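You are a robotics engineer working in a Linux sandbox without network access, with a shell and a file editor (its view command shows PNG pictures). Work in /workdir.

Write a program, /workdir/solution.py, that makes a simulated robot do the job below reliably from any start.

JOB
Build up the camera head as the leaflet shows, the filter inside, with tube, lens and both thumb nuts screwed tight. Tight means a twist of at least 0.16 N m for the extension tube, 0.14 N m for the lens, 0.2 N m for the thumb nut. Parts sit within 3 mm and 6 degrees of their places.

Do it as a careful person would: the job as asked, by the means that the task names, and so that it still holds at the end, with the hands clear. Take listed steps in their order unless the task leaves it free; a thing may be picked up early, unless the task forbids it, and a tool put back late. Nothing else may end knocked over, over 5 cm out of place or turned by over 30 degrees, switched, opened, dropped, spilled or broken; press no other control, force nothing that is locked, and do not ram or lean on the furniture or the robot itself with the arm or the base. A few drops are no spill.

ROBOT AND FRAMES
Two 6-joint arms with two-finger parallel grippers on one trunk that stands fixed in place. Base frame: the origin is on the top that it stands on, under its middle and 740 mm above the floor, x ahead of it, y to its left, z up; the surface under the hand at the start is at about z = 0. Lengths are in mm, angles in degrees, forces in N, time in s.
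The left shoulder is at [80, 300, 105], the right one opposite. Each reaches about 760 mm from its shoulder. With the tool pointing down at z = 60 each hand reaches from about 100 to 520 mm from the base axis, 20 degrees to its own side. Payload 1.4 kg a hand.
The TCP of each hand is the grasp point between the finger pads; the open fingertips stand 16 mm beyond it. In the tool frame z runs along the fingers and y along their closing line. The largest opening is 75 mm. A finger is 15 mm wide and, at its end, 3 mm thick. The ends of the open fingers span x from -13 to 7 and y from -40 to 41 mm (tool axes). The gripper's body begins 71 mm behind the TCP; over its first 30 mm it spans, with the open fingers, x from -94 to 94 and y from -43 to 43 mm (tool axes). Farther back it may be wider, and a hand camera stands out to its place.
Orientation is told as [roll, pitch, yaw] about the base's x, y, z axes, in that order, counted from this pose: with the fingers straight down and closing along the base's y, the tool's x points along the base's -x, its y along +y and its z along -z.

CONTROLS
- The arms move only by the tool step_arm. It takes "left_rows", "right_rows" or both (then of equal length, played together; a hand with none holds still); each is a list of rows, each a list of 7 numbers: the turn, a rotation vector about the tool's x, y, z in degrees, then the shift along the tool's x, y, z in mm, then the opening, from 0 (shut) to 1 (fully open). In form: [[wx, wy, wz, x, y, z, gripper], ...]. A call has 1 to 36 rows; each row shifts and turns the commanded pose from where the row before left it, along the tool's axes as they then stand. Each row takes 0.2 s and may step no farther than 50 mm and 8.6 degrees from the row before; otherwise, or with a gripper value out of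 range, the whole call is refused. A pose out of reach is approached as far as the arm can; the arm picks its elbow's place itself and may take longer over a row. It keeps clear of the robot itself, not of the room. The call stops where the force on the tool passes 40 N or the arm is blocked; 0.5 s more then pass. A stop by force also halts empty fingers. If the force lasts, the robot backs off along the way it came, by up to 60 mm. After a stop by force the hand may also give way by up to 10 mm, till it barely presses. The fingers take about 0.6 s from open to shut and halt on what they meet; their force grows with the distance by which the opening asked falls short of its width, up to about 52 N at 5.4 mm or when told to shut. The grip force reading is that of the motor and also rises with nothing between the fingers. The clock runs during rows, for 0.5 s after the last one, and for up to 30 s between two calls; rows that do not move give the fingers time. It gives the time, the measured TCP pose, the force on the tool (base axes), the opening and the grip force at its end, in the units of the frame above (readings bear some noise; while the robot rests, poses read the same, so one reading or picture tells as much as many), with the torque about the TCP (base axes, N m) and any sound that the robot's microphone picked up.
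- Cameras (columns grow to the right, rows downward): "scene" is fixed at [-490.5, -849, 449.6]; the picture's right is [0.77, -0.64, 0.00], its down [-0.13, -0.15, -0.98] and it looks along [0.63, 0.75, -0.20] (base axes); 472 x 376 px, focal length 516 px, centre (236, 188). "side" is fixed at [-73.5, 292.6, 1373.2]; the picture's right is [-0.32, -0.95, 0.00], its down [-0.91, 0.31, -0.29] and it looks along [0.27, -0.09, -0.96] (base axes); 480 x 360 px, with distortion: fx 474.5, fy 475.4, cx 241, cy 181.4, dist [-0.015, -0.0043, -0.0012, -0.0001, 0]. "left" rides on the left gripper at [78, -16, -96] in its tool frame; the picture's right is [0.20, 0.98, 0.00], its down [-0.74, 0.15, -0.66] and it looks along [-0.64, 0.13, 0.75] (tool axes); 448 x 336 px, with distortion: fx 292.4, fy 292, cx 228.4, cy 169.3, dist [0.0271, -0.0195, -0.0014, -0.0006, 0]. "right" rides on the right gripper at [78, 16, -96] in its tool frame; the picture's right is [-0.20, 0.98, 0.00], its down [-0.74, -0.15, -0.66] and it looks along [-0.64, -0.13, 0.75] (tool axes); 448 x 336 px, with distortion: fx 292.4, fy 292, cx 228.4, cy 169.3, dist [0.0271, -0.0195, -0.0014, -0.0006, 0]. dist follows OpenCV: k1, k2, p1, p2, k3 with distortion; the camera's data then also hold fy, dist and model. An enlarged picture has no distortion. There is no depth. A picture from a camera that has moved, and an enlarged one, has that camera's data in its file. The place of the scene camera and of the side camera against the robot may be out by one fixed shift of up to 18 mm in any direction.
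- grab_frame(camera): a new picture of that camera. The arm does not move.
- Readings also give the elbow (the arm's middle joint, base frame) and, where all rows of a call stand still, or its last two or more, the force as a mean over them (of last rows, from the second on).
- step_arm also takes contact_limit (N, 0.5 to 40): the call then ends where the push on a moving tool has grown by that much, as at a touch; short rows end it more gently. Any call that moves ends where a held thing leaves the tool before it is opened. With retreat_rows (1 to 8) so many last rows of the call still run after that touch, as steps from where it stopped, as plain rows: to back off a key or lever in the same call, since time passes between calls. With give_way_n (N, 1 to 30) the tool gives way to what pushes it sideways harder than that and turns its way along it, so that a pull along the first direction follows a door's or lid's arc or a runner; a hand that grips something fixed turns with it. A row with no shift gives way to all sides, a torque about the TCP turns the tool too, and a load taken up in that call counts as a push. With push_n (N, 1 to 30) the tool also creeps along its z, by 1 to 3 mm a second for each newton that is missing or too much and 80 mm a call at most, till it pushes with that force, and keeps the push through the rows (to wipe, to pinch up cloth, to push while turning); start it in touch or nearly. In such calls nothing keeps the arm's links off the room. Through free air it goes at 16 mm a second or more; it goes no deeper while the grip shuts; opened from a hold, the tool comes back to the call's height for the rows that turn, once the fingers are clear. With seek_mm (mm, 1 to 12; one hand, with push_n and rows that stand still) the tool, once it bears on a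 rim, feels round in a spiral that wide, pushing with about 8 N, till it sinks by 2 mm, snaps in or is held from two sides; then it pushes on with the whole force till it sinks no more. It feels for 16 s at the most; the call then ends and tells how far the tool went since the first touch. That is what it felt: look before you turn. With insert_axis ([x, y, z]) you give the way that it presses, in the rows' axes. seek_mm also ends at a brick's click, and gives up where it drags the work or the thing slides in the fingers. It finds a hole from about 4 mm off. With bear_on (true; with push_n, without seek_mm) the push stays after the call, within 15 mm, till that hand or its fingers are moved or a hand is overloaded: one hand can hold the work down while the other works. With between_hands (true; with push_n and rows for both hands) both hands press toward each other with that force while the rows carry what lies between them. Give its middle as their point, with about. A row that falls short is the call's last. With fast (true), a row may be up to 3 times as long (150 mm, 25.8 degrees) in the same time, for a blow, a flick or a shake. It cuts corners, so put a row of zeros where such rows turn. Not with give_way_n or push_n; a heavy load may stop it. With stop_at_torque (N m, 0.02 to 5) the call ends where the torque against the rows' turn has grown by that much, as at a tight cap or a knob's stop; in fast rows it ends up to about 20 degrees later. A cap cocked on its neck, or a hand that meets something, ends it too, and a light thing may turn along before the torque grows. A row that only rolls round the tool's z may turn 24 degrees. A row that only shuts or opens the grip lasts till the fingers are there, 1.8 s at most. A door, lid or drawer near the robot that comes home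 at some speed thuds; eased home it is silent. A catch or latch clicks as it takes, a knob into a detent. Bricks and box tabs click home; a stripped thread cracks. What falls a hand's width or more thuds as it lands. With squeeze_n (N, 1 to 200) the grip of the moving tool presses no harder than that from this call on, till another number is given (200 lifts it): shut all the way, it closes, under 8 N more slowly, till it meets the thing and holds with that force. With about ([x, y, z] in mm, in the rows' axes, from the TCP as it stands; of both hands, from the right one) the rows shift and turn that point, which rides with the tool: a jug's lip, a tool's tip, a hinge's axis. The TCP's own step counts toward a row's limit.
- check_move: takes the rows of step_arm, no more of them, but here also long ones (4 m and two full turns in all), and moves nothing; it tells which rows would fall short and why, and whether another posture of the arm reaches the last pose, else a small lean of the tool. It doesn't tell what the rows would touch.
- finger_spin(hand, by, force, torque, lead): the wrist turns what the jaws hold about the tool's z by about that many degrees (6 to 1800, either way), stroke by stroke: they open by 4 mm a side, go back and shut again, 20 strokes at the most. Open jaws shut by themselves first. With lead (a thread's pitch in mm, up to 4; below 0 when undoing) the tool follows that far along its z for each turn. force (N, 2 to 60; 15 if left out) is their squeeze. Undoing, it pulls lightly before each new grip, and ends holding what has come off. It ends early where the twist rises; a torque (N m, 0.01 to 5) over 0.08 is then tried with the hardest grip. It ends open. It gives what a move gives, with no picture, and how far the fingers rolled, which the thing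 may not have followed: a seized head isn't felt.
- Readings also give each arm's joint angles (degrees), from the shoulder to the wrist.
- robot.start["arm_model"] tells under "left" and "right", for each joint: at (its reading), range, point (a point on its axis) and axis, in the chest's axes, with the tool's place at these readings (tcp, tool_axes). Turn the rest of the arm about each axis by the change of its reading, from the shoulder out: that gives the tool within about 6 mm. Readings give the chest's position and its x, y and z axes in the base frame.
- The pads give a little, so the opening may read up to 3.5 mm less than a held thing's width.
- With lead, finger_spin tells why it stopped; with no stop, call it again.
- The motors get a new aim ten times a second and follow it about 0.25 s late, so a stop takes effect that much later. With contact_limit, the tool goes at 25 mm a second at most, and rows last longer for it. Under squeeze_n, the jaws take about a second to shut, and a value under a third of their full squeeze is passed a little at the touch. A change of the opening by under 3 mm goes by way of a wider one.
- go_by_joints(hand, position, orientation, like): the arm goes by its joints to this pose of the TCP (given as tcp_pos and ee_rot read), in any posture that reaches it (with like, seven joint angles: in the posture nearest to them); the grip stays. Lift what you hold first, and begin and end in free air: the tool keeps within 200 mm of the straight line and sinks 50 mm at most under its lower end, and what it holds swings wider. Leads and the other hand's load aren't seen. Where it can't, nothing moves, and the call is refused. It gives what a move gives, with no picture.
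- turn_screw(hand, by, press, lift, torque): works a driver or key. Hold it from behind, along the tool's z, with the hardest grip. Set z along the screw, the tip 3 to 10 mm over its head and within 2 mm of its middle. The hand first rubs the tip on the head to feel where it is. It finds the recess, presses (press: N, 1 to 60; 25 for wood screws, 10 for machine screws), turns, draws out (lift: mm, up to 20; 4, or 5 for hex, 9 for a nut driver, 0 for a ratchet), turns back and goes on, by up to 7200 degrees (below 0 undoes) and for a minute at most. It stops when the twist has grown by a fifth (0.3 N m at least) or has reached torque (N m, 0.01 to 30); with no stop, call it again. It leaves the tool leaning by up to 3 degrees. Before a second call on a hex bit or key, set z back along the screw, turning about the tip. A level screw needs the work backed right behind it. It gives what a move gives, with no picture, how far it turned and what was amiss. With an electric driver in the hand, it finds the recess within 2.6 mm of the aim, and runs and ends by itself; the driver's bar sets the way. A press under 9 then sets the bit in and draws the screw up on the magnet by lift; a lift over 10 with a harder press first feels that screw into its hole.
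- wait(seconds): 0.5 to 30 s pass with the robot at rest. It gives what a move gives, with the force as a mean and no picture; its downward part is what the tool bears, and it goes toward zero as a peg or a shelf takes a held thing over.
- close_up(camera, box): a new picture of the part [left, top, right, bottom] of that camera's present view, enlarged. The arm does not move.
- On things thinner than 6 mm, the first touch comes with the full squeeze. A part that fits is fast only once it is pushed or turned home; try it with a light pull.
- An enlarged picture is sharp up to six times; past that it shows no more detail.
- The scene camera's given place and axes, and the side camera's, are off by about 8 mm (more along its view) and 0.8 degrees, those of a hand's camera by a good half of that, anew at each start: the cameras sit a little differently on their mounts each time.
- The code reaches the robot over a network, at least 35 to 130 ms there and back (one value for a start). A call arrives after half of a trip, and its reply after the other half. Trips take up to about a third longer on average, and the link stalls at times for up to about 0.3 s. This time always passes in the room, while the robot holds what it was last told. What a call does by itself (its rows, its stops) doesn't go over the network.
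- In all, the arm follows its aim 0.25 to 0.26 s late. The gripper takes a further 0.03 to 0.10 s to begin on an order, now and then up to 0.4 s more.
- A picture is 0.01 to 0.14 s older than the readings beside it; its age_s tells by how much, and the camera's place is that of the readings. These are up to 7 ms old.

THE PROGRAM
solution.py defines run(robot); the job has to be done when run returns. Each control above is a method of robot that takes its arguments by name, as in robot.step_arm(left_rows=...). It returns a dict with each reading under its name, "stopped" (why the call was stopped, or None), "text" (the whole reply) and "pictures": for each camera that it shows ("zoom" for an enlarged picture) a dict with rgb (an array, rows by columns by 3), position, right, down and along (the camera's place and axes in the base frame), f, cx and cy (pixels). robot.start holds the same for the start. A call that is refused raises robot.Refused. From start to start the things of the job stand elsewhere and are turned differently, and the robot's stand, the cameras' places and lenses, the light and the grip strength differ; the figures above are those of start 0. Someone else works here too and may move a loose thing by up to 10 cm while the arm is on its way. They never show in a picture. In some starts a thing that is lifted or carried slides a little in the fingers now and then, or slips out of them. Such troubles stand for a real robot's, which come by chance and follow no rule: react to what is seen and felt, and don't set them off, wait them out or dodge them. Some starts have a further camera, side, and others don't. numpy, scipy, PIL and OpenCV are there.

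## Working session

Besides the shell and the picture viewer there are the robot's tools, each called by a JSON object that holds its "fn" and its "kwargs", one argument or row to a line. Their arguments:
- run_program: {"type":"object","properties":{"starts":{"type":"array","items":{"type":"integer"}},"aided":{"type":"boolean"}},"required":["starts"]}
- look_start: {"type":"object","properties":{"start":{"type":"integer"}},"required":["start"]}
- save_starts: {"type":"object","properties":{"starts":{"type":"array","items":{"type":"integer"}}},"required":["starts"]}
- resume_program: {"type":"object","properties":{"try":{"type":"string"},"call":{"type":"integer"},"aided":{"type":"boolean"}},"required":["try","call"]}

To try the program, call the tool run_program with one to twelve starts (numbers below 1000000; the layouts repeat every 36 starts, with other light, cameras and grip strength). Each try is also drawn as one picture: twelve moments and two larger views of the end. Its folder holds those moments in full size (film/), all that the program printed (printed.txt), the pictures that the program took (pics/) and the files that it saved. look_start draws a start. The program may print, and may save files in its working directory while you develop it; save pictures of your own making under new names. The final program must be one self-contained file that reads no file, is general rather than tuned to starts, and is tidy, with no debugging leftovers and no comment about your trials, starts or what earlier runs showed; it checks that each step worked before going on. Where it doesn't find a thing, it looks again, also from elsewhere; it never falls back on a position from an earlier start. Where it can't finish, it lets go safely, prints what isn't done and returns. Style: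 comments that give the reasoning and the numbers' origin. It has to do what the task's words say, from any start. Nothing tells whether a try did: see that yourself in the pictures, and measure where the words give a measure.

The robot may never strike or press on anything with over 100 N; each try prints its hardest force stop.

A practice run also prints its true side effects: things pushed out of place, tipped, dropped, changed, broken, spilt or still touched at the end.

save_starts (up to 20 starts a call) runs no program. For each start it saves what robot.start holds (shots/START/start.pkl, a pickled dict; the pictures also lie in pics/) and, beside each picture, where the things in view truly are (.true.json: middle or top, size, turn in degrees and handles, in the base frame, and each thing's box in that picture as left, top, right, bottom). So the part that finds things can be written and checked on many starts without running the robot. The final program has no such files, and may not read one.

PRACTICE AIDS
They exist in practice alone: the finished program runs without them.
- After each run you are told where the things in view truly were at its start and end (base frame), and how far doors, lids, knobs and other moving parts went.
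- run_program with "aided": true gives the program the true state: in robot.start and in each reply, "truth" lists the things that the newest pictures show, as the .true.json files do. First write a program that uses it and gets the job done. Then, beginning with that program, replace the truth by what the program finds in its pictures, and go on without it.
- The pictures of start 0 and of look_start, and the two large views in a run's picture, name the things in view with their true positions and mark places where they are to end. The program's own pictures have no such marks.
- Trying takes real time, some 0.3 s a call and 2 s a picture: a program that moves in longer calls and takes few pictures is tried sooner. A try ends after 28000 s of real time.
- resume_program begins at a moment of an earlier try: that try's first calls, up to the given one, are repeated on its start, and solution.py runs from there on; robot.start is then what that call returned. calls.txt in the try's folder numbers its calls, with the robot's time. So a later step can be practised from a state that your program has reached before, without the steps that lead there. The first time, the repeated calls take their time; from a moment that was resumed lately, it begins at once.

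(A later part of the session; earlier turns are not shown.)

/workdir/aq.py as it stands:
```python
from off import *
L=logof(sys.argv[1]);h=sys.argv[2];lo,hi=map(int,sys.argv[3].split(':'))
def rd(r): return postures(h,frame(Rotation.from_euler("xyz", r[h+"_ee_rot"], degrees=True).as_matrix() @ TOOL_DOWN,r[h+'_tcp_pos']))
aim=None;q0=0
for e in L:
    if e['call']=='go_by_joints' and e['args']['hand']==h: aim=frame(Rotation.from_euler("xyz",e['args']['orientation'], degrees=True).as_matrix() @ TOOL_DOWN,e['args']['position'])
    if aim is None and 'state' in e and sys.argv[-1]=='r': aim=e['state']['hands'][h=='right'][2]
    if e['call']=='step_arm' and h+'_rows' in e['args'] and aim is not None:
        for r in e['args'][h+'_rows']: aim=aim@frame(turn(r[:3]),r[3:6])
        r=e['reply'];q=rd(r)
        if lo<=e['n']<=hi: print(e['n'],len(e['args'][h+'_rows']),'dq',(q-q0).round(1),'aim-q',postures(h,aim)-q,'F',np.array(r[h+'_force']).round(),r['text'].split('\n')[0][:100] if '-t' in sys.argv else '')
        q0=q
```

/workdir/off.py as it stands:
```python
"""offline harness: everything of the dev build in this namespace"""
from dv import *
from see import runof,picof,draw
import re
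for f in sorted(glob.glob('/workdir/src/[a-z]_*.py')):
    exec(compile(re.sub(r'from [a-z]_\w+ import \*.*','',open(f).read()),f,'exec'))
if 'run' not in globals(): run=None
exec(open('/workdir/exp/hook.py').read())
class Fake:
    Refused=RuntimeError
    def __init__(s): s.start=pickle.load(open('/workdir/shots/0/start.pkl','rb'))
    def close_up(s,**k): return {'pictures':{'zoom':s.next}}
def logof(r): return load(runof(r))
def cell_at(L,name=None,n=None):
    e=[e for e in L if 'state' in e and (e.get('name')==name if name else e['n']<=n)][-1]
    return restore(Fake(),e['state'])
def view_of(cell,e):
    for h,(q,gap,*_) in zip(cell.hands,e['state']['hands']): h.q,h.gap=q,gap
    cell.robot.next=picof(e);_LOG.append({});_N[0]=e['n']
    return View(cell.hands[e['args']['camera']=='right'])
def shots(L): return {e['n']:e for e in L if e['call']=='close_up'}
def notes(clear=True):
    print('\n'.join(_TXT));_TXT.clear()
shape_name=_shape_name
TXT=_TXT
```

```bash
cd /workdir && ./nt 016_start2 "^\[343" 26; python3 aq.py 016_start2 right 334:356 r | sed -E 's/ +/ /g'; python3 see.py 016_start2 194 206 210 212 225 345 357 381 -b
```

```text
343 FEEL turn 232 [-3.1 -3.3 0.] [0.26 -0.18 0.08] gap 44.60 11.60 aim-q [1.2 1. -0.3 0.6 0.7 1.6]
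345 l TUBE 0.97 18 at [370.7 -40.8 57.4] tilt 5.21 moved [-0.9 0.9 -0.8]
345 AT 10 [0.39 -0.13 58.18] 0.10
346 settle [9.75 2.94 -1.61] 7.72
347 settle [9.84 2.98 -1.19] 7.65
348 settle [9.73 2.89 -1.19] 7.65
351 FEEL shut [-1.9 1.4 4.5] [-0.12 0.01 -0.1] gap 43.60 7.70 aim-q [0.1 1.2 0.6 -3.6 0.2 -0.4]
353 FEEL turn 270 [-4.6 -3.8 -0.8] [0.21 -0.03 0.08] gap 43.40 6.50 aim-q [1.1 1.5 -0.7 -0.6 2.3 1.6]
355 FEEL turn 232 [-9.2 -10.7 -4.8] [2.57 -1.62 1.36] gap 43.00 11.30 aim-q [1. 1.8 -1.4 2. 2.9 8.1]
357 l TUBE 0.00 0 at [371.6 -41.7 58.2] tilt 0.12 moved [0. -0. -0.]
357 AT 11 [0.39 -0.13 58.18] 0.10
357 CHECKPOINT tight 15
358 settle [9.45 1.98 0.26] 8.85
359 settle [9.48 1.89 0.5] 8.80
360 settle [9.46 2.09 0.28] 8.78
363 FEEL shut [-9. 4. 1.5] [-1.28 -0.93 -0.92] gap 42.90 13.00 aim-q [-0.7 1.1 -0.5 -3.8 -2.5 -5.2]
365 FEEL turn 270 [-4.3 -4.4 0.1] [0.18 0.03 0.09] gap 42.90 13.50 aim-q [0.8 1.4 -0.8 -1.1 2.3 1.5]
367 FEEL turn 232 [-7.2 -6.5 -0.3] [1.82 -1.15 1.07] gap 42.00 16.70 aim-q [0.7 1.6 -1.1 1.3 3.5 7.]
369 l TUBE 0.00 0 at [371.6 -41.7 58.2] tilt 0.12 moved [0. -0. -0.]
369 AT 12 [0.39 -0.13 58.18] 0.10
369 CHECKPOINT tight 22
370 settle [8.88 2.61 -1.71] 7.56
371 settle [8.7 2.51 -1.59] 7.58
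372 settle [8.8 2.73 -1.37] 7.51
375 FEEL shut [-9.1 4.9 3.5] [-1.38 -1.25 -1.15] gap 43.00 21.60 aim-q [-0.8 1.4 0.4 -3.7 -2.6 -5.9]
377 FEEL turn 270 [-5.3 -3.3 0.6] [0.04 -0.03 0.11] gap 43.20 23.10 aim-q [0.9 1.5 -0.3 -1.4 2.2 1.8]
379 FEEL turn 232 [-9.7 -11. -4.6] [2.38 -1.56 1.21] gap 43.00 21.80 aim-q [0.9 1.7 -0.8 1. 3.3 7.3]
334 15 dq [ -1.3 -4. 6.2 -13.1 -15.2 -76.1] aim-q [ 0.69 -0.4 0.3 -0.82 0.3 0.14] F [ 2. 2. -0.] 
335 4 dq [ 0.5 0.1 0. -0. 0.2 0.2] aim-q [ 1.21 1.1 -0.14 -0.22 1.04 1.25] F [-3. -4. 0.] 
336 2 dq [-0.6 0.1 -0.2 0.1 -0.8 -0.3] aim-q [ 0.46 -0.1 0.16 -0.15 0.05 0.19] F [-3. -2. -1.] 
337 4 dq [ 0.6 -0.1 0. -0.4 0.8 0.4] aim-q [ 1.26 -0.38 0.38 -0.59 1.01 1.11] F [ 3. 2. -0.] 
338 2 dq [ 0.2 0. 0. -0.1 -0.3 0.1] aim-q [ 1.09 -0.39 0.37 -0.46 1.3 1.05] F [ 0. -1. -1.] 
340 9 dq [ 0.2 1.1 -1.8 4. 9.4 36.7] aim-q [ 1.2 0.99 -0.21 0.68 1.2 1.63] F [-2. -5. 0.] 
342 9 dq [ 0.2 2.8 -4.5 10. 5.9 38.5] aim-q [ 1.12 1.03 -0.32 0.73 0.76 1.68] F [ 1. -2. -0.] 
344 2 dq [ 0. -0. 0. -0.3 0. 0.1] aim-q [ 1.11 1.07 -0.34 1. 0.72 1.54] F [-1. -1. -0.] 
346 15 dq [ -0.2 -4.1 6.2 -10.9 -13.6 -67.8] aim-q [-0.18 -0.31 0.52 -3.25 -1.42 -7.83] F [-2. 7. 2.] 
347 7 dq [ 0. 0.1 -0. 0. -0. -0.1] aim-q [-0.22 1.17 0.59 -3.38 -1.48 -7.83] F [-6. 5. 4.] 
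348 7 dq [ 0. 0. -0. 0. 0. 0.] aim-q [-0.27 1.16 0.67 -3.49 -1.57 -7.92] F [-8. 3. 4.] 
349 7 dq [-0. -0. 0. -0. -0. -0.] aim-q [-0.3 1.18 0.7 -3.57 -1.65 -8. ] F [-5. 8. 5.] 
350 2 dq [-0.5 0. 0.1 0. -1.8 -7.6] aim-q [ 0.18 1.17 0.61 -3.6 0.13 -0.36] F [-1. 1. 4.] 
352 9 dq [ 0.7 0.8 -1.2 2.3 8.5 37. ] aim-q [ 0.96 1.48 -0.72 -0.58 2.27 1.51] F [-5. -4. -2.] 
354 9 dq [ 0.3 2.5 -3.9 7.5 4.8 32.1] aim-q [ 0.86 1.86 -1.46 1.97 2.93 8. ] F [ -8. -11. -4.] 
356 2 dq [-0.2 0. -0.1 0.6 -0.7 -1.1] aim-q [ 1.09 1.81 -1.33 1.35 3.66 9.12] F [ -8. -11. -4.] 
```

View /workdir/v/a.png

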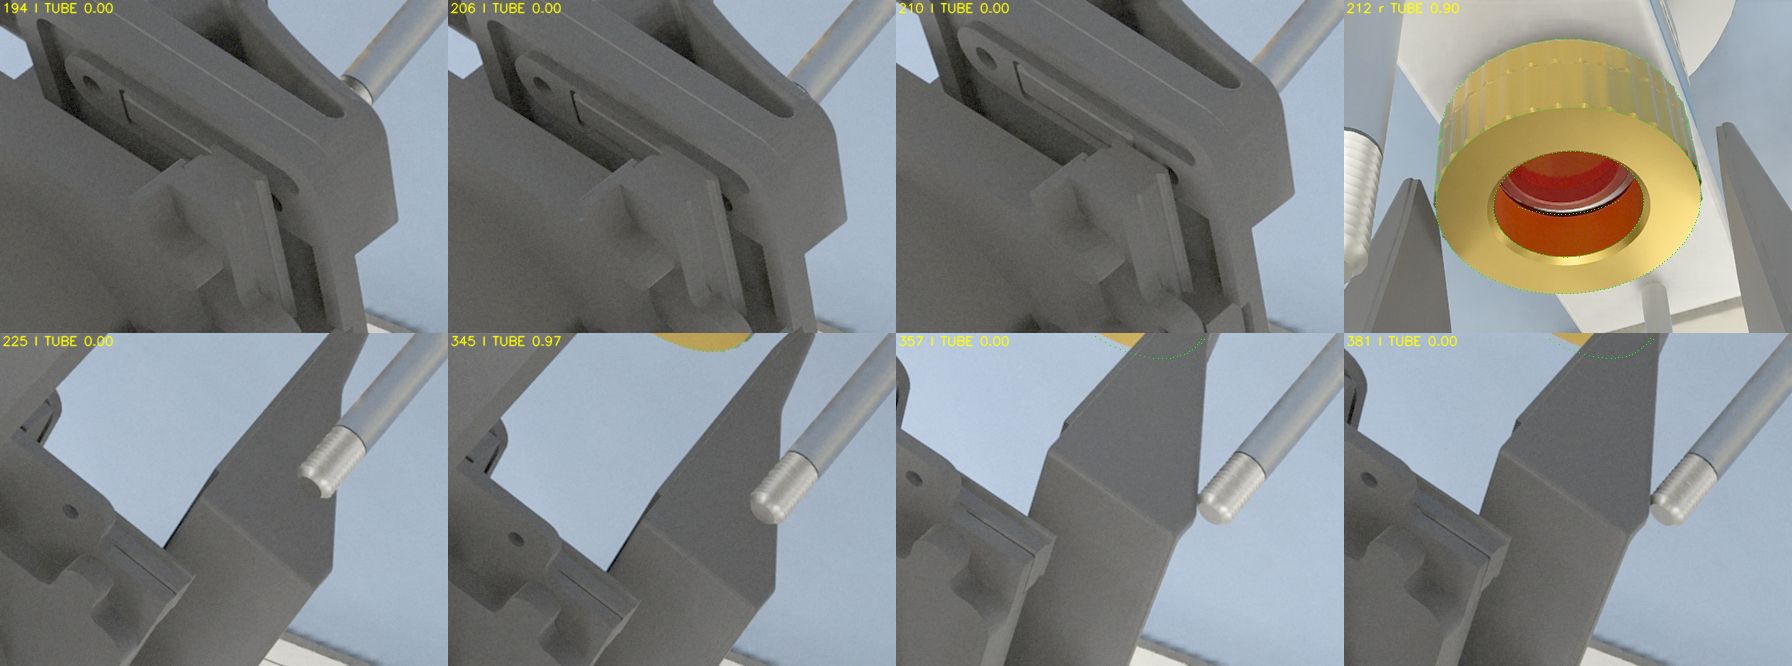

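```bash
cd /workdir && wc -l src/*.py exp/*.py && cat src/a_kin.py src/b_edges.py
```

```text
  134 src/a_kin.py
  230 src/b_edges.py
   95 src/c_shapes.py
  109 src/d_belief.py
  241 src/e_hand.py
  353 src/f_see.py
   94 src/g_plan.py
   96 src/h_work.py
  134 exp/a_kin_old.py
   53 exp/arm0.py
   29 exp/e1.py
   10 exp/e10.py
   30 exp/e2.py
   24 exp/e3.py
   15 exp/e4.py
   24 exp/e5.py
    2 exp/e6.py
   20 exp/e7.py
   31 exp/e8.py
   26 exp/e9.py
   63 exp/hook.py
   28 exp/ready.py
   30 exp/util.py
 1871 total
import cv2
import numpy as np
from scipy.spatial.transform import Rotation

# ----------------------------------------------------------------------------
# Frames and kinematics. Poses are 4 x 4 matrices; mm and degrees throughout.
# ----------------------------------------------------------------------------
UP = np.array([0.0, 0.0, 1.0])
TOOL_DOWN = np.diag([-1.0, 1.0, -1.0])
MIRROR = {"left": -1.0, "right": 1.0}
# Link sizes as robot.start["arm_model"] gives them. The fixed third joint of
# the readings is left out, so a posture has six angles.
FOOT = {"left": np.array([60.0, 300.0, 105.0]), "right": np.array([60.0, -300.0, 105.0])}
SHOULDER, UPPER_ARM, FOREARM, FOREARM_KINK, WRIST = 20.0, 264.0, 252.24, 13.76, 74.0
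TCP_FROM_WRIST = np.array([44.0, 0.0, 166.3])
Q_MIN = np.array([-148.0, -88.0, 2.0, -88.0, 2.0, -118.0])
Q_MAX = np.array([173.0, 118.0, 175.0, 88.0, 178.0, 118.0])


def unit(v):
    v = np.asarray(v, float)
    return v / np.maximum(np.linalg.norm(v, axis=-1, keepdims=True), 1e-12)


def turn(rotvec):
    return cv2.Rodrigues(np.radians(np.asarray(rotvec, float)))[0]


def turn_of(R):
    return Rotation.from_matrix(R[:3, :3]).as_rotvec(degrees=True)


def turn_onto(a, b):
    """The least turn that takes direction a to direction b."""
    axis = np.cross(a, b)
    return turn(unit(axis) * np.degrees(np.arctan2(np.linalg.norm(axis), np.dot(a, b))))


def angle_between(a, b):
    return np.degrees(np.arctan2(np.linalg.norm(np.cross(a, b)), np.dot(a, b)))


def heading(v):
    return np.degrees(np.arctan2(v[1], v[0]))


def wrap(angle, period=360.0):
    return (angle + period / 2) % period - period / 2


def frame(R=None, p=(0, 0, 0)):
    R = np.eye(3) if R is None else R[..., :3, :3]
    T = np.zeros(np.broadcast_shapes(R.shape[:-2], np.shape(p)[:-1]) + (4, 4))
    T[..., :3, :3], T[..., :3, 3], T[..., 3, 3] = R, p, 1
    return T


def inv(T):
    return np.linalg.inv(T)


def apply(T, points):
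    """Points carried by one pose, or by each of a stack of poses."""
    points = np.asarray(points, float)
    if points.ndim == 1:
        return T[..., :3, :3] @ points + T[..., :3, 3]
    return points @ np.swapaxes(T[..., :3, :3], -1, -2) + T[..., None, :3, 3]


def shifted(T, by):
    return frame(T, T[..., :3, 3] + by)


def turned_about(T, R, point):
    return frame(R, point - R @ point) @ T


def blend(A, B, s):
    return frame(A[:3, :3] @ turn(s * turn_of(inv(A) @ B)), (1 - s) * A[:3, 3] + s * B[:3, 3])


def about(axis, angles):
    """Turns about coordinate axis 0, 1 or 2, for one angle or an array of them."""
    a = np.radians(angles)
    i, j = (axis + 1) % 3, (axis + 2) % 3
    R = np.zeros(np.shape(a) + (3, 3))
    R[..., axis, axis] = 1
    R[..., i, i] = R[..., j, j] = np.cos(a)
    R[..., j, i], R[..., i, j] = np.sin(a), -np.sin(a)
    return R


def chain(hand, q):
    """The tool's pose and the places of shoulder, elbow and both wrist joints, for one posture or many."""
    m = MIRROR[hand]
    swing, lift, elbow, pitch, nod, roll = np.moveaxis(np.asarray(q, float), -1, 0)
    R = about(2, m * swing)
    places = [FOOT[hand] + SHOULDER * R[..., 0]]
    for length, slope in ((UPPER_ARM, lift), (FOREARM, lift + elbow - FOREARM_KINK), (WRIST, lift + elbow + pitch)):
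        places.append(places[-1] + length * (R @ about(1, slope))[..., 2])
    R = R @ about(1, lift + elbow + pitch - 180) @ about(0, -m * (nod - 90)) @ about(2, -m * roll) @ TOOL_DOWN
    return frame(R, places[-1] + R @ TCP_FROM_WRIST), np.stack(places, axis=-2)


def forward(hand, q):
    return chain(hand, q)[0]


def postures(hand, T):
    """Elbow-up joint angles for one pose or a stack of them; NaN out of reach."""
    m = MIRROR[hand]
    R = T[..., :3, :3]
    w = T[..., :3, 3] - R @ TCP_FROM_WRIST - FOOT[hand]
    swing = np.arctan2(w[..., 1], w[..., 0])
    c, s = np.cos(swing)[..., None], np.sin(swing)[..., None]
    ahead = c * R[..., 0, :] + s * R[..., 1, :]
    aside = c * R[..., 1, :] - s * R[..., 0, :]
    pitch = np.arctan2(-ahead[..., 2], -R[..., 2, 2]) + np.pi
    nod = np.arcsin(np.clip(aside[..., 2], -1, 1))
    roll = np.arctan2(-aside[..., 0], aside[..., 1])
    r = np.hypot(w[..., 0], w[..., 1]) - SHOULDER - WRIST * np.sin(pitch)
    z = w[..., 2] - WRIST * np.cos(pitch)
    with np.errstate(invalid="ignore"):
        bend = np.arccos((r * r + z * z - UPPER_ARM ** 2 - FOREARM ** 2) / (2 * UPPER_ARM * FOREARM))
    lift = np.arctan2(r, z) - np.arctan2(FOREARM * np.sin(bend), UPPER_ARM + FOREARM * np.cos(bend))
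    elbow = bend + np.radians(FOREARM_KINK)
    q = [m * swing, lift, elbow, pitch - lift - elbow, np.pi / 2 - m * nod, -m * roll]
    return np.degrees(np.stack(q, axis=-1))


def joint_margin(hand, T):
    """Degrees left to the nearest joint stop; below zero where a pose can't be reached."""
    q = postures(hand, T)
    return np.nan_to_num(np.minimum(q - Q_MIN, Q_MAX - q), nan=-90.0).min(axis=-1)
from a_kin import *  #DEV
from functools import cached_property
from itertools import product
from scipy.spatial import ConvexHull


# ----------------------------------------------------------------------------
# Measuring poses in pictures: the edges of a known shape are projected and
# drawn onto the edges that the picture shows.
# ----------------------------------------------------------------------------
EDGE_BINS = 12
FAINT_EDGE, CLEAR_EDGE = 2.5, 9.0   # grey levels a pixel; grain stays under the first


class Picture:
    """An undistorted picture. Points are given in the camera's frame."""

    def __init__(self, data):
        self.rgb = np.ascontiguousarray(data["rgb"], dtype=np.uint8)
        self.f = float(data["f"])
        self.centre = np.array([data["cx"], data["cy"]]) - 0.5
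        self.size = np.array(self.rgb.shape[1::-1])

    def project(self, points):
        return points[..., :2] / np.maximum(points[..., 2:], 1.0) * self.f + self.centre

    def ray(self, pixels):
        xy = (np.asarray(pixels, float) - self.centre) / self.f
        return unit(np.concatenate([xy, np.ones(xy.shape[:-1] + (1,))], axis=-1))

    def contains(self, pixels, border=3):
        return ((pixels >= border) & (pixels <= self.size - 1 - border)).all(axis=-1)

    @cached_property
    def smooth(self):
        return cv2.GaussianBlur(self.rgb.astype(np.float32), (0, 0), 0.8)

    @cached_property
    def edge_distances(self):
        """For each direction, how far every pixel is from an edge that runs that way."""
        gx = cv2.Sobel(self.smooth, cv2.CV_32F, 1, 0)
        gy = cv2.Sobel(self.smooth, cv2.CV_32F, 0, 1)
        edges = cv2.Canny(gx.astype(np.int16), gy.astype(np.int16), 16, 32, L2gradient=True) > 0
        way = np.arctan2(2 * (gx * gy).sum(2), (gx * gx - gy * gy).sum(2)) * EDGE_BINS / (2 * np.pi)
        return np.array([cv2.distanceTransform((~(edges & (abs(wrap(way - k, EDGE_BINS)) < 1.1))).astype(np.uint8),
                                               cv2.DIST_L2, 3).clip(0, 99) for k in range(EDGE_BINS)])

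    def colours(self, pixels):
        grid = pixels.reshape(len(pixels), -1, 2).astype(np.float32)
        found = cv2.remap(self.smooth, grid, None, cv2.INTER_LINEAR, borderMode=cv2.BORDER_REPLICATE)
        return found.reshape(pixels.shape[:-1] + (3,))

    def nearest_edges(self, pixels, normals, reach):
        """Along each normal: the offset of the likeliest edge, and how clear it is (0 to 1)."""
        steps = np.arange(-np.ceil(2 * reach) - 2, np.ceil(2 * reach) + 2.1)
        line = pixels[:, None] + steps[:, None] * normals[:, None]
        along = 1.5 * (normals[:, ::-1] * [1, -1])[:, None]
        before, here, after = self.colours(line - along), self.colours(line), self.colours(line + along)
        mean = (before + here + after) / 3
        slope = np.linalg.norm(mean[:, 2:] - mean[:, :-2], axis=2) / 2
        crossing = np.linalg.norm(after - before, axis=2)[:, 2:-2] / 3
        a, b, c = slope[:, :-2], slope[:, 1:-1], slope[:, 2:]
        peak = (b >= a) & (b > c) & (b > FAINT_EDGE) & (crossing < 0.5 * b + 1)
        offset = steps[2:-2] + 0.5 * (a - c) / np.minimum(a - 2 * b + c, -1e-6) * peak
        best = np.argmax(peak * np.sqrt(np.minimum(b, 40)) * np.exp(-0.5 * (offset / reach) ** 2), axis=1)
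        pick = np.arange(len(pixels)), best
        return offset[pick], peak[pick] * np.minimum(b[pick] / CLEAR_EDGE, 1)


class Shape:
    """A rigid thing with z up.

    Its body is made of rounds (x, y, bore radius, radius, z0, z1), blocks (x0, y0,
    z0, x1, y1, z1) and hulls (corner points). The edges that pictures show of it are
    circles (x, y, radius, z), sides of cylinders (x, y, radius, z0, z1) and lines.
    """

    def __init__(self, rounds=(), blocks=(), hulls=(), circles=(), sides=(), lines=()):
        self.rounds, self.blocks = list(rounds), list(blocks)
        self.hulls = [ConvexHull(corners).equations for corners in hulls]
        self.circles, self.sides, self.lines = list(circles), list(sides), list(lines)
        rim = about(2, np.arange(0, 360, 22.5))[:, :, 0]
        self.pieces = [np.vstack([(x, y, z) + r * rim for z in (z0, z1)]) for x, y, _, r, z0, z1 in rounds]
        self.pieces += [list(product(*zip(b[:3], b[3:]))) for b in blocks] + list(hulls)
        self.corners = np.vstack(self.pieces)
        self.middle = (self.corners.min(0) + self.corners.max(0)) / 2
        self.reach = np.linalg.norm(self.corners - self.middle, axis=1).max()

    @cached_property
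    def skin(self):
        """Points a few mm apart on the body's surface."""
        low, high = self.corners.min(0), self.corners.max(0)
        grid = np.array(list(product(*(np.linspace(a, b, int((b - a) / 7) + 2) for a, b in zip(low, high)))))
        return np.vstack([self.corners, grid[abs(self.distance(grid) + 1.5) < 2]])

    def edges(self, eye, step):
        """Points about step apart on the edges in sight from eye, with their directions."""
        points, ways = [], []
        for x, y, r, z in self.circles:
            a = np.linspace(0, 2 * np.pi, max(10, int(2 * np.pi * r / step)), endpoint=False)
            points.append(np.c_[x + r * np.cos(a), y + r * np.sin(a), z + 0 * a])
            ways.append(np.c_[-np.sin(a), np.cos(a), 0 * a])
        lines = list(self.lines)
        for x, y, r, z0, z1 in self.sides:
            away = np.hypot(eye[0] - x, eye[1] - y)
            for sign in (-1, 1) if away > 1.05 * r else ():
                a = np.arctan2(eye[1] - y, eye[0] - x) + sign * np.arccos(r / away)
                lines.append([(x + r * np.cos(a), y + r * np.sin(a), z) for z in (z0, z1)])
        for a, b in np.array(lines, float):
            n = max(2, int(np.linalg.norm(np.cross(b - a, unit(eye - a))) / step))
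            points.append(a + (np.arange(n)[:, None] + 0.5) / n * (b - a))
            ways.append(np.tile(unit(b - a), (n, 1)))
        points, ways = np.vstack(points), np.vstack(ways)
        seen = ~self.hides(points, eye)
        return points[seen], ways[seen]

    def hides(self, points, eye, grow=-0.25):
        """Whether the body, grown by that many mm, lies between each point and the eye."""
        d = eye - points
        d = np.where(abs(d) < 1e-9, 1e-9, d)
        hidden = np.zeros(len(points), bool)
        if not (np.linalg.norm(np.cross(self.middle - points, unit(d)), axis=1) < self.reach + 2 * abs(grow)).any():
            return hidden
        flat = (d[:, :2] ** 2).sum(1)
        for x, y, bore, r, z0, z1 in self.rounds:
            t0, t1 = (z0 - grow - points[:, 2]) / d[:, 2], (z1 + grow - points[:, 2]) / d[:, 2]
            t0, t1 = np.maximum(np.minimum(t0, t1), 0), np.minimum(np.maximum(t0, t1), 1)
            p = points[:, :2] - (x, y)
            closest = np.clip(-(p * d[:, :2]).sum(1) / flat, t0, t1)
            r0, r1, least = (np.hypot(*(p + t[:, None] * d[:, :2]).T) for t in (t0, t1, closest))
            hidden |= (t1 > t0) & (least < r + grow) & (np.maximum(r0, r1) > bore - grow)
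        for block in np.array(self.blocks, float):
            t0, t1 = (block[:3] - grow - points) / d, (block[3:] + grow - points) / d
            hidden |= np.maximum(np.minimum(t0, t1).max(1), 0) < np.minimum(np.maximum(t0, t1).min(1), 1)
        for faces in self.hulls:
            height, rate = points @ faces[:, :3].T + faces[:, 3] - grow, d @ faces[:, :3].T
            t = -height / np.where(abs(rate) < 1e-9, 1e-9, rate)
            hidden |= np.where(rate < 0, t, 0).max(1) < np.where(rate >= 0, t, 1).min(1)
        return hidden

    def distance(self, points):
        """How far points are from the body; bores count as filled."""
        x, y, z = np.moveaxis(points, -1, 0)
        gaps = [(np.hypot(x - cx, y - cy) - r, np.maximum(z0 - z, z - z1)) for cx, cy, _, r, z0, z1 in self.rounds]
        gaps += [(np.maximum(b[0] - x, x - b[3]), np.maximum(b[1] - y, y - b[4]), np.maximum(b[2] - z, z - b[5]))
                 for b in self.blocks]
        found = [np.linalg.norm(np.maximum(g, 0), axis=0) + np.minimum(np.max(g, axis=0), 0) for g in gaps]
        return np.min(found + [(points @ faces[:, :3].T + faces[:, 3]).max(-1) for faces in self.hulls], axis=0)


def outline(shape, pose, picture, hidden=None, spacing=5.0):
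    """The visible edge points of a shape at pose: in the camera's frame, as pixels, and their normals."""
    points, ways = shape.edges(inv(pose)[:3, 3], spacing * np.linalg.norm(pose[:3, 3]) / picture.f)
    points, ways = apply(pose, points), ways @ pose[:3, :3].T
    pixels = picture.project(points)
    keep = picture.contains(pixels) & (points[:, 2] > 20)
    if hidden is not None:
        keep &= ~hidden(points)
    along = unit(picture.project(points + 0.01 * ways) - pixels)
    return points[keep], pixels[keep], (along[:, ::-1] * [1, -1])[keep]


def nudged(pose, step):
    """pose turned about its own origin by step[:3] and shifted by step[3:], both in the outer axes."""
    return frame(turn(step[:3]) @ pose[:3, :3], pose[:3, 3] + step[3:])


def difference(pose, other):
    return np.r_[turn_of(pose[:3, :3] @ other[:3, :3].T), pose[:3, 3] - other[:3, 3]]


class Fit:
    """A measured pose in a camera's frame, its information matrix, and the share of edges that matched."""

    def __init__(self, pose, information, score, count):
        self.pose, self.information, self.score, self.count = pose, information, score, count


def refine(shape, picture, pose, hidden=None, prior=None, reaches=(5, 4, 3, 2, 1.5, 1.2, 1.2)):
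    """Gauss-Newton on the edge offsets. prior is (pose, information) of what was known before."""
    expected, belief = prior or (pose, np.zeros((6, 6)))
    damping = np.diag([0.02] * 3 + [0.005] * 3)
    for reach in reaches:
        points, pixels, normals = outline(shape, pose, picture, hidden)
        if len(points) < 12:
            return Fit(pose, np.zeros((6, 6)), 0.0, len(points))
        offset, clear = picture.nearest_edges(pixels, normals, reach)
        pull = np.c_[normals, -(normals * points[:, :2]).sum(1) / points[:, 2]] * picture.f / points[:, 2:]
        J = np.c_[np.radians(np.cross(points - pose[:3, 3], pull)), pull]
        step, strayed = np.zeros(6), difference(pose, expected)
        for _ in range(4):
            weight = clear / (1 + ((offset - J @ step) / (0.8 * reach)) ** 2) ** 2
            information = J.T @ (J * weight[:, None]) / reach ** 2
            step = np.linalg.solve(information + belief + damping, J.T @ (weight * offset) / reach ** 2 - belief @ strayed)
        pose = nudged(pose, step)
    score = np.mean(np.sqrt(clear) * np.exp(-0.5 * ((offset - J @ step) / 1.3) ** 2))
    return Fit(pose, information, score, len(points))


def search(shape, picture, guesses, reach, hidden=None, prior=None, tries=4, slack=3.0):
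    """Slides each guess up to reach pixels over the picture and refines the best matches."""
    near = np.exp(-0.5 * (picture.edge_distances[:, ::2, ::2] / slack) ** 2)
    near -= 0.7 * np.array([cv2.blur(layer, (21, 21)) for layer in near])   # print and clutter match anything
    n = int(reach / 2) + 1
    near = np.pad(near, ((0, 0), (n, n + 1), (n, n + 1)))
    found = []
    for pose in guesses:
        points, pixels, normals = outline(shape, pose, picture, hidden, spacing=7.0)
        if len(points) < 10:
            continue
        bins = np.round(np.arctan2(normals[:, 1], normals[:, 0]) * EDGE_BINS / np.pi).astype(int) % EDGE_BINS
        votes = np.zeros((2 * n + 1, 2 * n + 1), np.float32)
        for k, (u, v) in zip(bins, np.round(pixels / 2).astype(int)):
            votes += near[k, v:v + 2 * n + 1, u:u + 2 * n + 1]
        middle = pixels.mean(0)
        for _ in range(2):
            _, best, _, at = cv2.minMaxLoc(votes)
            swing = turn_onto(picture.ray(middle), picture.ray(middle + 2 * (np.array(at) - n)))
            found.append((best / len(points), frame(swing) @ pose))
            cv2.circle(votes, at, 4, -1e3, -1)
    found.sort(key=lambda item: -item[0])
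    fits = [refine(shape, picture, pose, hidden, prior) for _, pose in found[:tries]]
    best = max(fits, key=lambda fit: fit.score, default=Fit(guesses[0], np.zeros((6, 6)), 0.0, 0))
    while 0.25 < best.score < 0.85:   # it may have caught on some of its edges only: reach farther
        fit = max((refine(shape, picture, best.pose, hidden, prior, (far, far, 0.7 * far, 4, 3, 2, 1.5, 1.2, 1.2))
                   for far in (6, 13)), key=lambda fit: fit.score)
        if fit.score < best.score + 0.01:
            break
        best = fit
    return best
```

```bash
cd /workdir && cat src/c_shapes.py src/d_belief.py
```

```text
from b_edges import *  #DEV
from functools import lru_cache


# ----------------------------------------------------------------------------
# Shapes. All sizes were measured in enlarged pictures of the hand cameras.
# ----------------------------------------------------------------------------
def rectangle(x0, y0, x1, y1, *heights):
    corners = [(x0, y0), (x1, y0), (x1, y1), (x0, y1)]
    return [[(*corners[i - 1], z), (*corners[i], z)] for z in heights for i in range(4)]


def centred(*rows):
    return [(0, 0, *row) for row in rows]


def at_studs(*rows):
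    return [(side * STUD_X, 0, *row) for side in (-1, 1) for row in rows]


STUD_X, STUD_TOP, PLATE_TOP, MOUNT_TOP = 56.0, 131.2, 51.0, 61.7
BASE = Shape(rounds=at_studs((0, 2.95, PLATE_TOP, 130.2))
             + centred((12.7, 17.7, PLATE_TOP, 60.8), (13.7, 17.7, 60.8, MOUNT_TOP), (0, 41.9, 0, 5)),
             blocks=[(-67.8, -21.75, 46.8, 67.8, 21.75, PLATE_TOP), (-22, -17, 5, 22, 17, 46.8)],
             circles=at_studs((1.9, STUD_TOP), (2.95, 118.6))
             + centred((17.7, MOUNT_TOP), (12.7, 60.8), (17.7, PLATE_TOP), (41.9, 5)),
             sides=at_studs((2.95, 53, 128.9)), lines=rectangle(-67.8, -21.75, 67.8, 21.75, PLATE_TOP, 46.8))
FILTER = Shape(rounds=centred((10.2, 12.3, 4.5, 8.9), (0, 12.3, 0, 4.5)),
               circles=centred((12.3, 8.9), (10.2, 8.9), (12.15, 0)), sides=centred((12.3, 0.5, 8.4)))
TUBE = Shape(rounds=centred((13.7, 22.1, 16, 17), (12.7, 22.1, 6, 16), (18, 22.1, 0, 6)),
             circles=centred((22.15, 17), (12.7, 16), (22.25, 0), (18.2, 0)), sides=centred((22.45, 0.5, 16.5)))
LENS = Shape(rounds=centred((0, 12.4, 0, 4.7), (0, 15.8, 4.7, 31.5), (12.4, 15.8, 31.5, 35.4), (15.5, 16.1, 35.4, 37.4)),
             circles=centred((16.1, 37.4), (12.4, 35.4), (12.4, 31.5), (16.25, 19.9), (16.25, 18.25), (15.8, 4.7), (12.4, 0)),
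             sides=centred((16.65, 8.8, 16.7), (16.65, 21.5, 30.1), (16.45, 32.2, 36.9)))
SPACER = Shape(rounds=centred((3.4, 7.5, 0.5, 55.5), (4.4, 7.5, 0, 56)),
               circles=centred((7.5, 56), (7.5, 0), (3.4, 55.5), (3.4, 0.5)), sides=centred((7.5, 0.5, 55.5)))
NUT = Shape(rounds=centred((3.55, 12.6, 4.7, 14.7), (3.55, 6.9, 0, 4.7)),
            circles=centred((12.6, 14.7), (3.55, 14.7), (12.7, 4.7), (6.9, 0), (3.55, 0)),
            sides=centred((12.9, 5.2, 14.2), (6.9, 0.5, 4.7)))
LIGHT = Shape(rounds=centred((17, 28.8, 0, 15.6)),
              blocks=[(26, -10.9, 0, 67, 10.9, 9.8), (-67, -10.9, 0, -26, 10.9, 9.8)],
              circles=centred((27.45, 16.6), (18.4, 16.6), (28.85, 0)) + at_studs((3.45, 9.8)), sides=centred((28.85, 1, 14)),
              lines=[line for s in (-1, 1) for z in (0, 9.8) for line in rectangle(27 * s, -10.9, 67 * s, 10.9, z)[1:]])
# The board's two pegs are given for either way round, as its outline does not tell which.
BOARD = Shape(rounds=[(s * x, -30 * s, 0, 3.5, 6, 22) for x in (0, 50) for s in (-1, 1)],
              blocks=[(-85, -60, 0, 85, 60, 6)], lines=rectangle(-85, -60, 85, 60, 6))
REST = Shape(blocks=[(-48, -22, 0, -36, 22, 12), (36, -22, 0, 48, 22, 12), (-36, -6, 0, 36, 6, 6)],
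             lines=rectangle(-48, -22, -36, 22, 0, 12) + rectangle(36, -22, 48, 22, 0, 12) + rectangle(-38, -6, 38, 6, 4))
LEAFLET = Shape(hulls=[[(x, y, z) for x in (-210, 210) for y, z in ((-97, 0), (97, 0), (50, 265), (42, 265))]],
                lines=[[(-210, -97, 0), (210, -97, 0)]] + [[(x, -97, 0), (x, 42, 265)] for x in (-210, 210)])
CARTON = Shape(blocks=[(-108, -61, 0, 108, 61, 66)], lines=rectangle(-108, -61, 108, 61, 0, 66))
# The robot's pole and the feet of its arms, with the berth that the robot itself keeps from them.
POLE = Shape(rounds=centred((0, 60, 0, 70)),
             hulls=[[(x + back, y, z) for x in (-45, 45) for y in (-45, 45) for back, z in ((-10, 0), (-220, 700))]])
ARM_FOOT = Shape(rounds=centred((0, 80, 0, 160)), blocks=[(-45, -105, 0, 45, 105, 42)])
ARM_LINK = Shape(rounds=centred((0, 50, -40, 300)))

# Cuts through a finger: z, front x, back x, thickness, and how far the inner
# face stands back from the jaw's gap at the front and at the back.
FINGER_CUTS = np.array([(15.8, 6.1, -5.7, 2.9, -0.1, -0.1), (-9.9, 6.4, -28.0, 7.1, 0.45, 0.6),
                        (-26.1, 7.75, -42.4, 12.1, 1.2, 1.7), (-50.0, 8.0, -84.0, 22.0, 2.4, 2.4),
                        (-71.0, 9.0, -96.0, 28.0, 2.4, 2.4)])
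FINGER_END = 16.0
WIDEST = 75.0


@lru_cache(maxsize=None)
def gripper_shape(gap):
    """The gripper as cameras see it, in the tool's frame."""
    hulls, lines = [], []
    for side in (-1, 1):
        cuts = [[(x, side * (gap / 2 + y), z) for x, y in ((front, a), (front, thick), (back, b), (back, 0.6 * thick))]
                for z, front, back, thick, a, b in FINGER_CUTS]
        hulls += [a + b for a, b in zip(cuts, cuts[1:])]
        lines += [(cuts[k][i], cuts[k + 1][i]) for k in range(3) for i in range(3) if (k, i) != (2, 2)]
        lines += [(cuts[0][0], cuts[0][1]), (cuts[0][0], cuts[0][2])]
    return Shape(hulls=hulls, lines=lines, rounds=[(-44, 0, 0, 38, -245, -90)],
                 blocks=[(-94, -43, -92, 14, 43, -62)])


@lru_cache(maxsize=None)
def gripper_balls(hand, gap):
    """The gripper as balls (x, y, z, radius) in the tool's frame, for keeping clear of things."""
    balls = []
    for z in np.r_[FINGER_END, 12:-72:-6]:
        front, back, thick = (np.interp(-z, -FINGER_CUTS[:, 0], FINGER_CUTS[:, i]) for i in (1, 2, 3))
        for s in np.linspace(0, 1, int((front - back) / max(4, 0.45 * thick)) + 1):
            r = thick * (1 - 0.4 * s) / 2
            balls += [(front - r + s * (back - front + 2 * r), side * (gap / 2 + r), min(z, FINGER_END - r), r)
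                      for side in (-1, 1)]
    balls += [(x, y, -81, 10) for x in range(-84, 7, 15) for y in range(-33, 34, 11)]
    balls += [(-44, 0, z, 40) for z in (-115, -145, -175, -205)]
    camera = np.array([82, 17 * MIRROR[hand], -100])
    balls += [(*camera, 22)] + [(*(camera + s * ((-15, 0, -125) - camera)), 9) for s in np.linspace(0.2, 0.9, 7)]
    return np.array(balls)
from c_shapes import *  #DEV


# ----------------------------------------------------------------------------
# Calibration. The fingers lie some degrees and millimetres from where the motors
# read them, so one Kalman filter learns both arms from the camera base, which is
# bolted down, and from the fingers in each hand's own camera.
# ----------------------------------------------------------------------------
def camera_mount(hand):
    """A hand camera's nominal pose in its tool's frame, from the robot's description."""
    m = MIRROR[hand]
    right, along = unit([-0.2031 * m, 0.9792, 0]), unit([-0.6428, -0.1333 * m, 0.7544])
    return frame(np.c_[right, np.cross(along, right), along], (78, 16 * m, -96))


def outreach(q):
    """How far the wrist is out from the arm's foot."""
    lift, elbow = np.radians(q[..., 1]), np.radians(q[..., 2] - FOREARM_KINK)
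    return SHOULDER + UPPER_ARM * np.sin(lift) + FOREARM * np.sin(lift + elbow)


def droop(q):
    """Degrees by which gravity bends shoulder and wrist beyond their readings, as fitted to pictures of the base."""
    slope, nod, none = np.radians(q[..., 1:4].sum(axis=-1)), np.radians(q[..., 4]), 0 * q[..., 0]
    return np.stack([none, outreach(q) / 630, none, 0.8 * np.sin(slope), -0.55 * np.cos(nod) * np.cos(slope), none], axis=-1)


class Belief:
    # Standard deviations before any look; poses are three turns, then three shifts.
    # "play" is the part of a joint's error that changes whenever it moves.
    ARM_DOUBT = {"root": [0.3, 0.3, 0.05, 1.5, 2, 1.2], "zero": [2, 0.7, 0.8, 3.5, 2.5, 3],
                 "mount": [0.4, 0.4, 0.4, 5, 5, 5], "play": [0.06, 0.06, 0.06, 0.12, 0.12, 0.12]}

    def __init__(self):
        doubts = {(hand, name): sd for hand in MIRROR for name, sd in self.ARM_DOUBT.items()}
        doubts.update(base=[1] * 6, held=[1] * 6)
        self.slots = {key: np.arange(6 * i, 6 * i + 6) for i, key in enumerate(doubts)}
        self.covariance = np.diag(np.ravel(list(doubts.values())) ** 2.0)
        self.x = np.zeros(len(self.covariance))
        self.nominal = {(hand, "mount"): camera_mount(hand) for hand in MIRROR}
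        # Against the bench, both arms stand tipped back by nearly a degree.
        self.nominal.update({(hand, "root"): frame(about(1, -0.9), FOOT[hand] - 0.5 * UP) for hand in MIRROR})

    def __getitem__(self, key):
        return self.x[self.slots[key]]

    def pose(self, key):
        return nudged(self.nominal[key], self[key])

    def restart(self, key, pose, doubt):
        slot = self.slots[key]
        self.nominal[key], self.x[slot] = pose, 0
        self.covariance[slot] = self.covariance[:, slot] = 0
        self.covariance[slot, slot] = np.square(doubt)

    def moved(self, hand, travel):
        slot, kept = self.slots[hand, "play"], np.exp(-abs(travel) / 0.7)
        self.x[slot] *= kept
        self.covariance[slot] *= kept[:, None]
        self.covariance[:, slot] *= kept
        self.covariance[slot, slot] += (1 - kept ** 2) * np.square(self.ARM_DOUBT["play"])

    def root(self, hand):
        return self.pose((hand, "root")) @ frame(p=-FOOT[hand])

    def tool(self, hand, q):
        """Where the tool truly is when the motors read q."""
        return self.root(hand) @ forward(hand, q + droop(q) + self[hand, "zero"] + self[hand, "play"])

    def postures(self, hand, T):
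        """What the motors read when the tool truly is at T."""
        q = postures(hand, inv(self.root(hand)) @ T) - self[hand, "zero"] - self[hand, "play"]
        return q - droop(q - droop(q))

    def camera(self, hand, q):
        return self.tool(hand, q) @ self.pose((hand, "mount"))

    def slopes(self, predict):
        """The pose that predict() gives, and how it changes with each number of the state."""
        x, pose, columns = self.x, predict(), []
        for step in 0.01 * np.eye(len(x)):
            self.x = x + step
            columns.append(difference(predict(), pose) / 0.01)
        self.x = x
        return pose, np.array(columns).T

    def learn(self, predict, fit):
        """Takes in a measured pose that predict() should give. One that is far off is refused."""
        sight, distance = unit(fit.pose[:3, 3]), np.linalg.norm(fit.pose[:3, 3])
        # A large correction is trusted less, as the filter takes it for linear.
        slack = 1 + np.linalg.norm(difference(fit.pose, predict())[3:]) / 2.5
        noise = inv(fit.information + 1e-4 * np.eye(6)) + np.diag([0.06 ** 2] * 3 + [0.1 ** 2] * 3) * slack ** 2
        noise[3:, 3:] += np.outer(sight, sight) * (0.003 * distance) ** 2   # blur makes things look a little larger or smaller
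        before = self.x
        for _ in range(3):
            pose, H = self.slopes(predict)
            surprise = difference(fit.pose, pose) + H @ (self.x - before)
            weight = inv(H @ self.covariance @ H.T + noise)
            gain = self.covariance @ H.T @ weight
            last, self.x = self.x, before + gain @ surprise
            if abs(self.x - last).max() < 1:
                break
        self.last_surprise = surprise @ weight @ surprise  #DEV
        if surprise @ weight @ surprise > 60:
            self.x = before
            return False
        self.covariance -= gain @ H @ self.covariance
        self.covariance = (self.covariance + self.covariance.T) / 2
        return True
```

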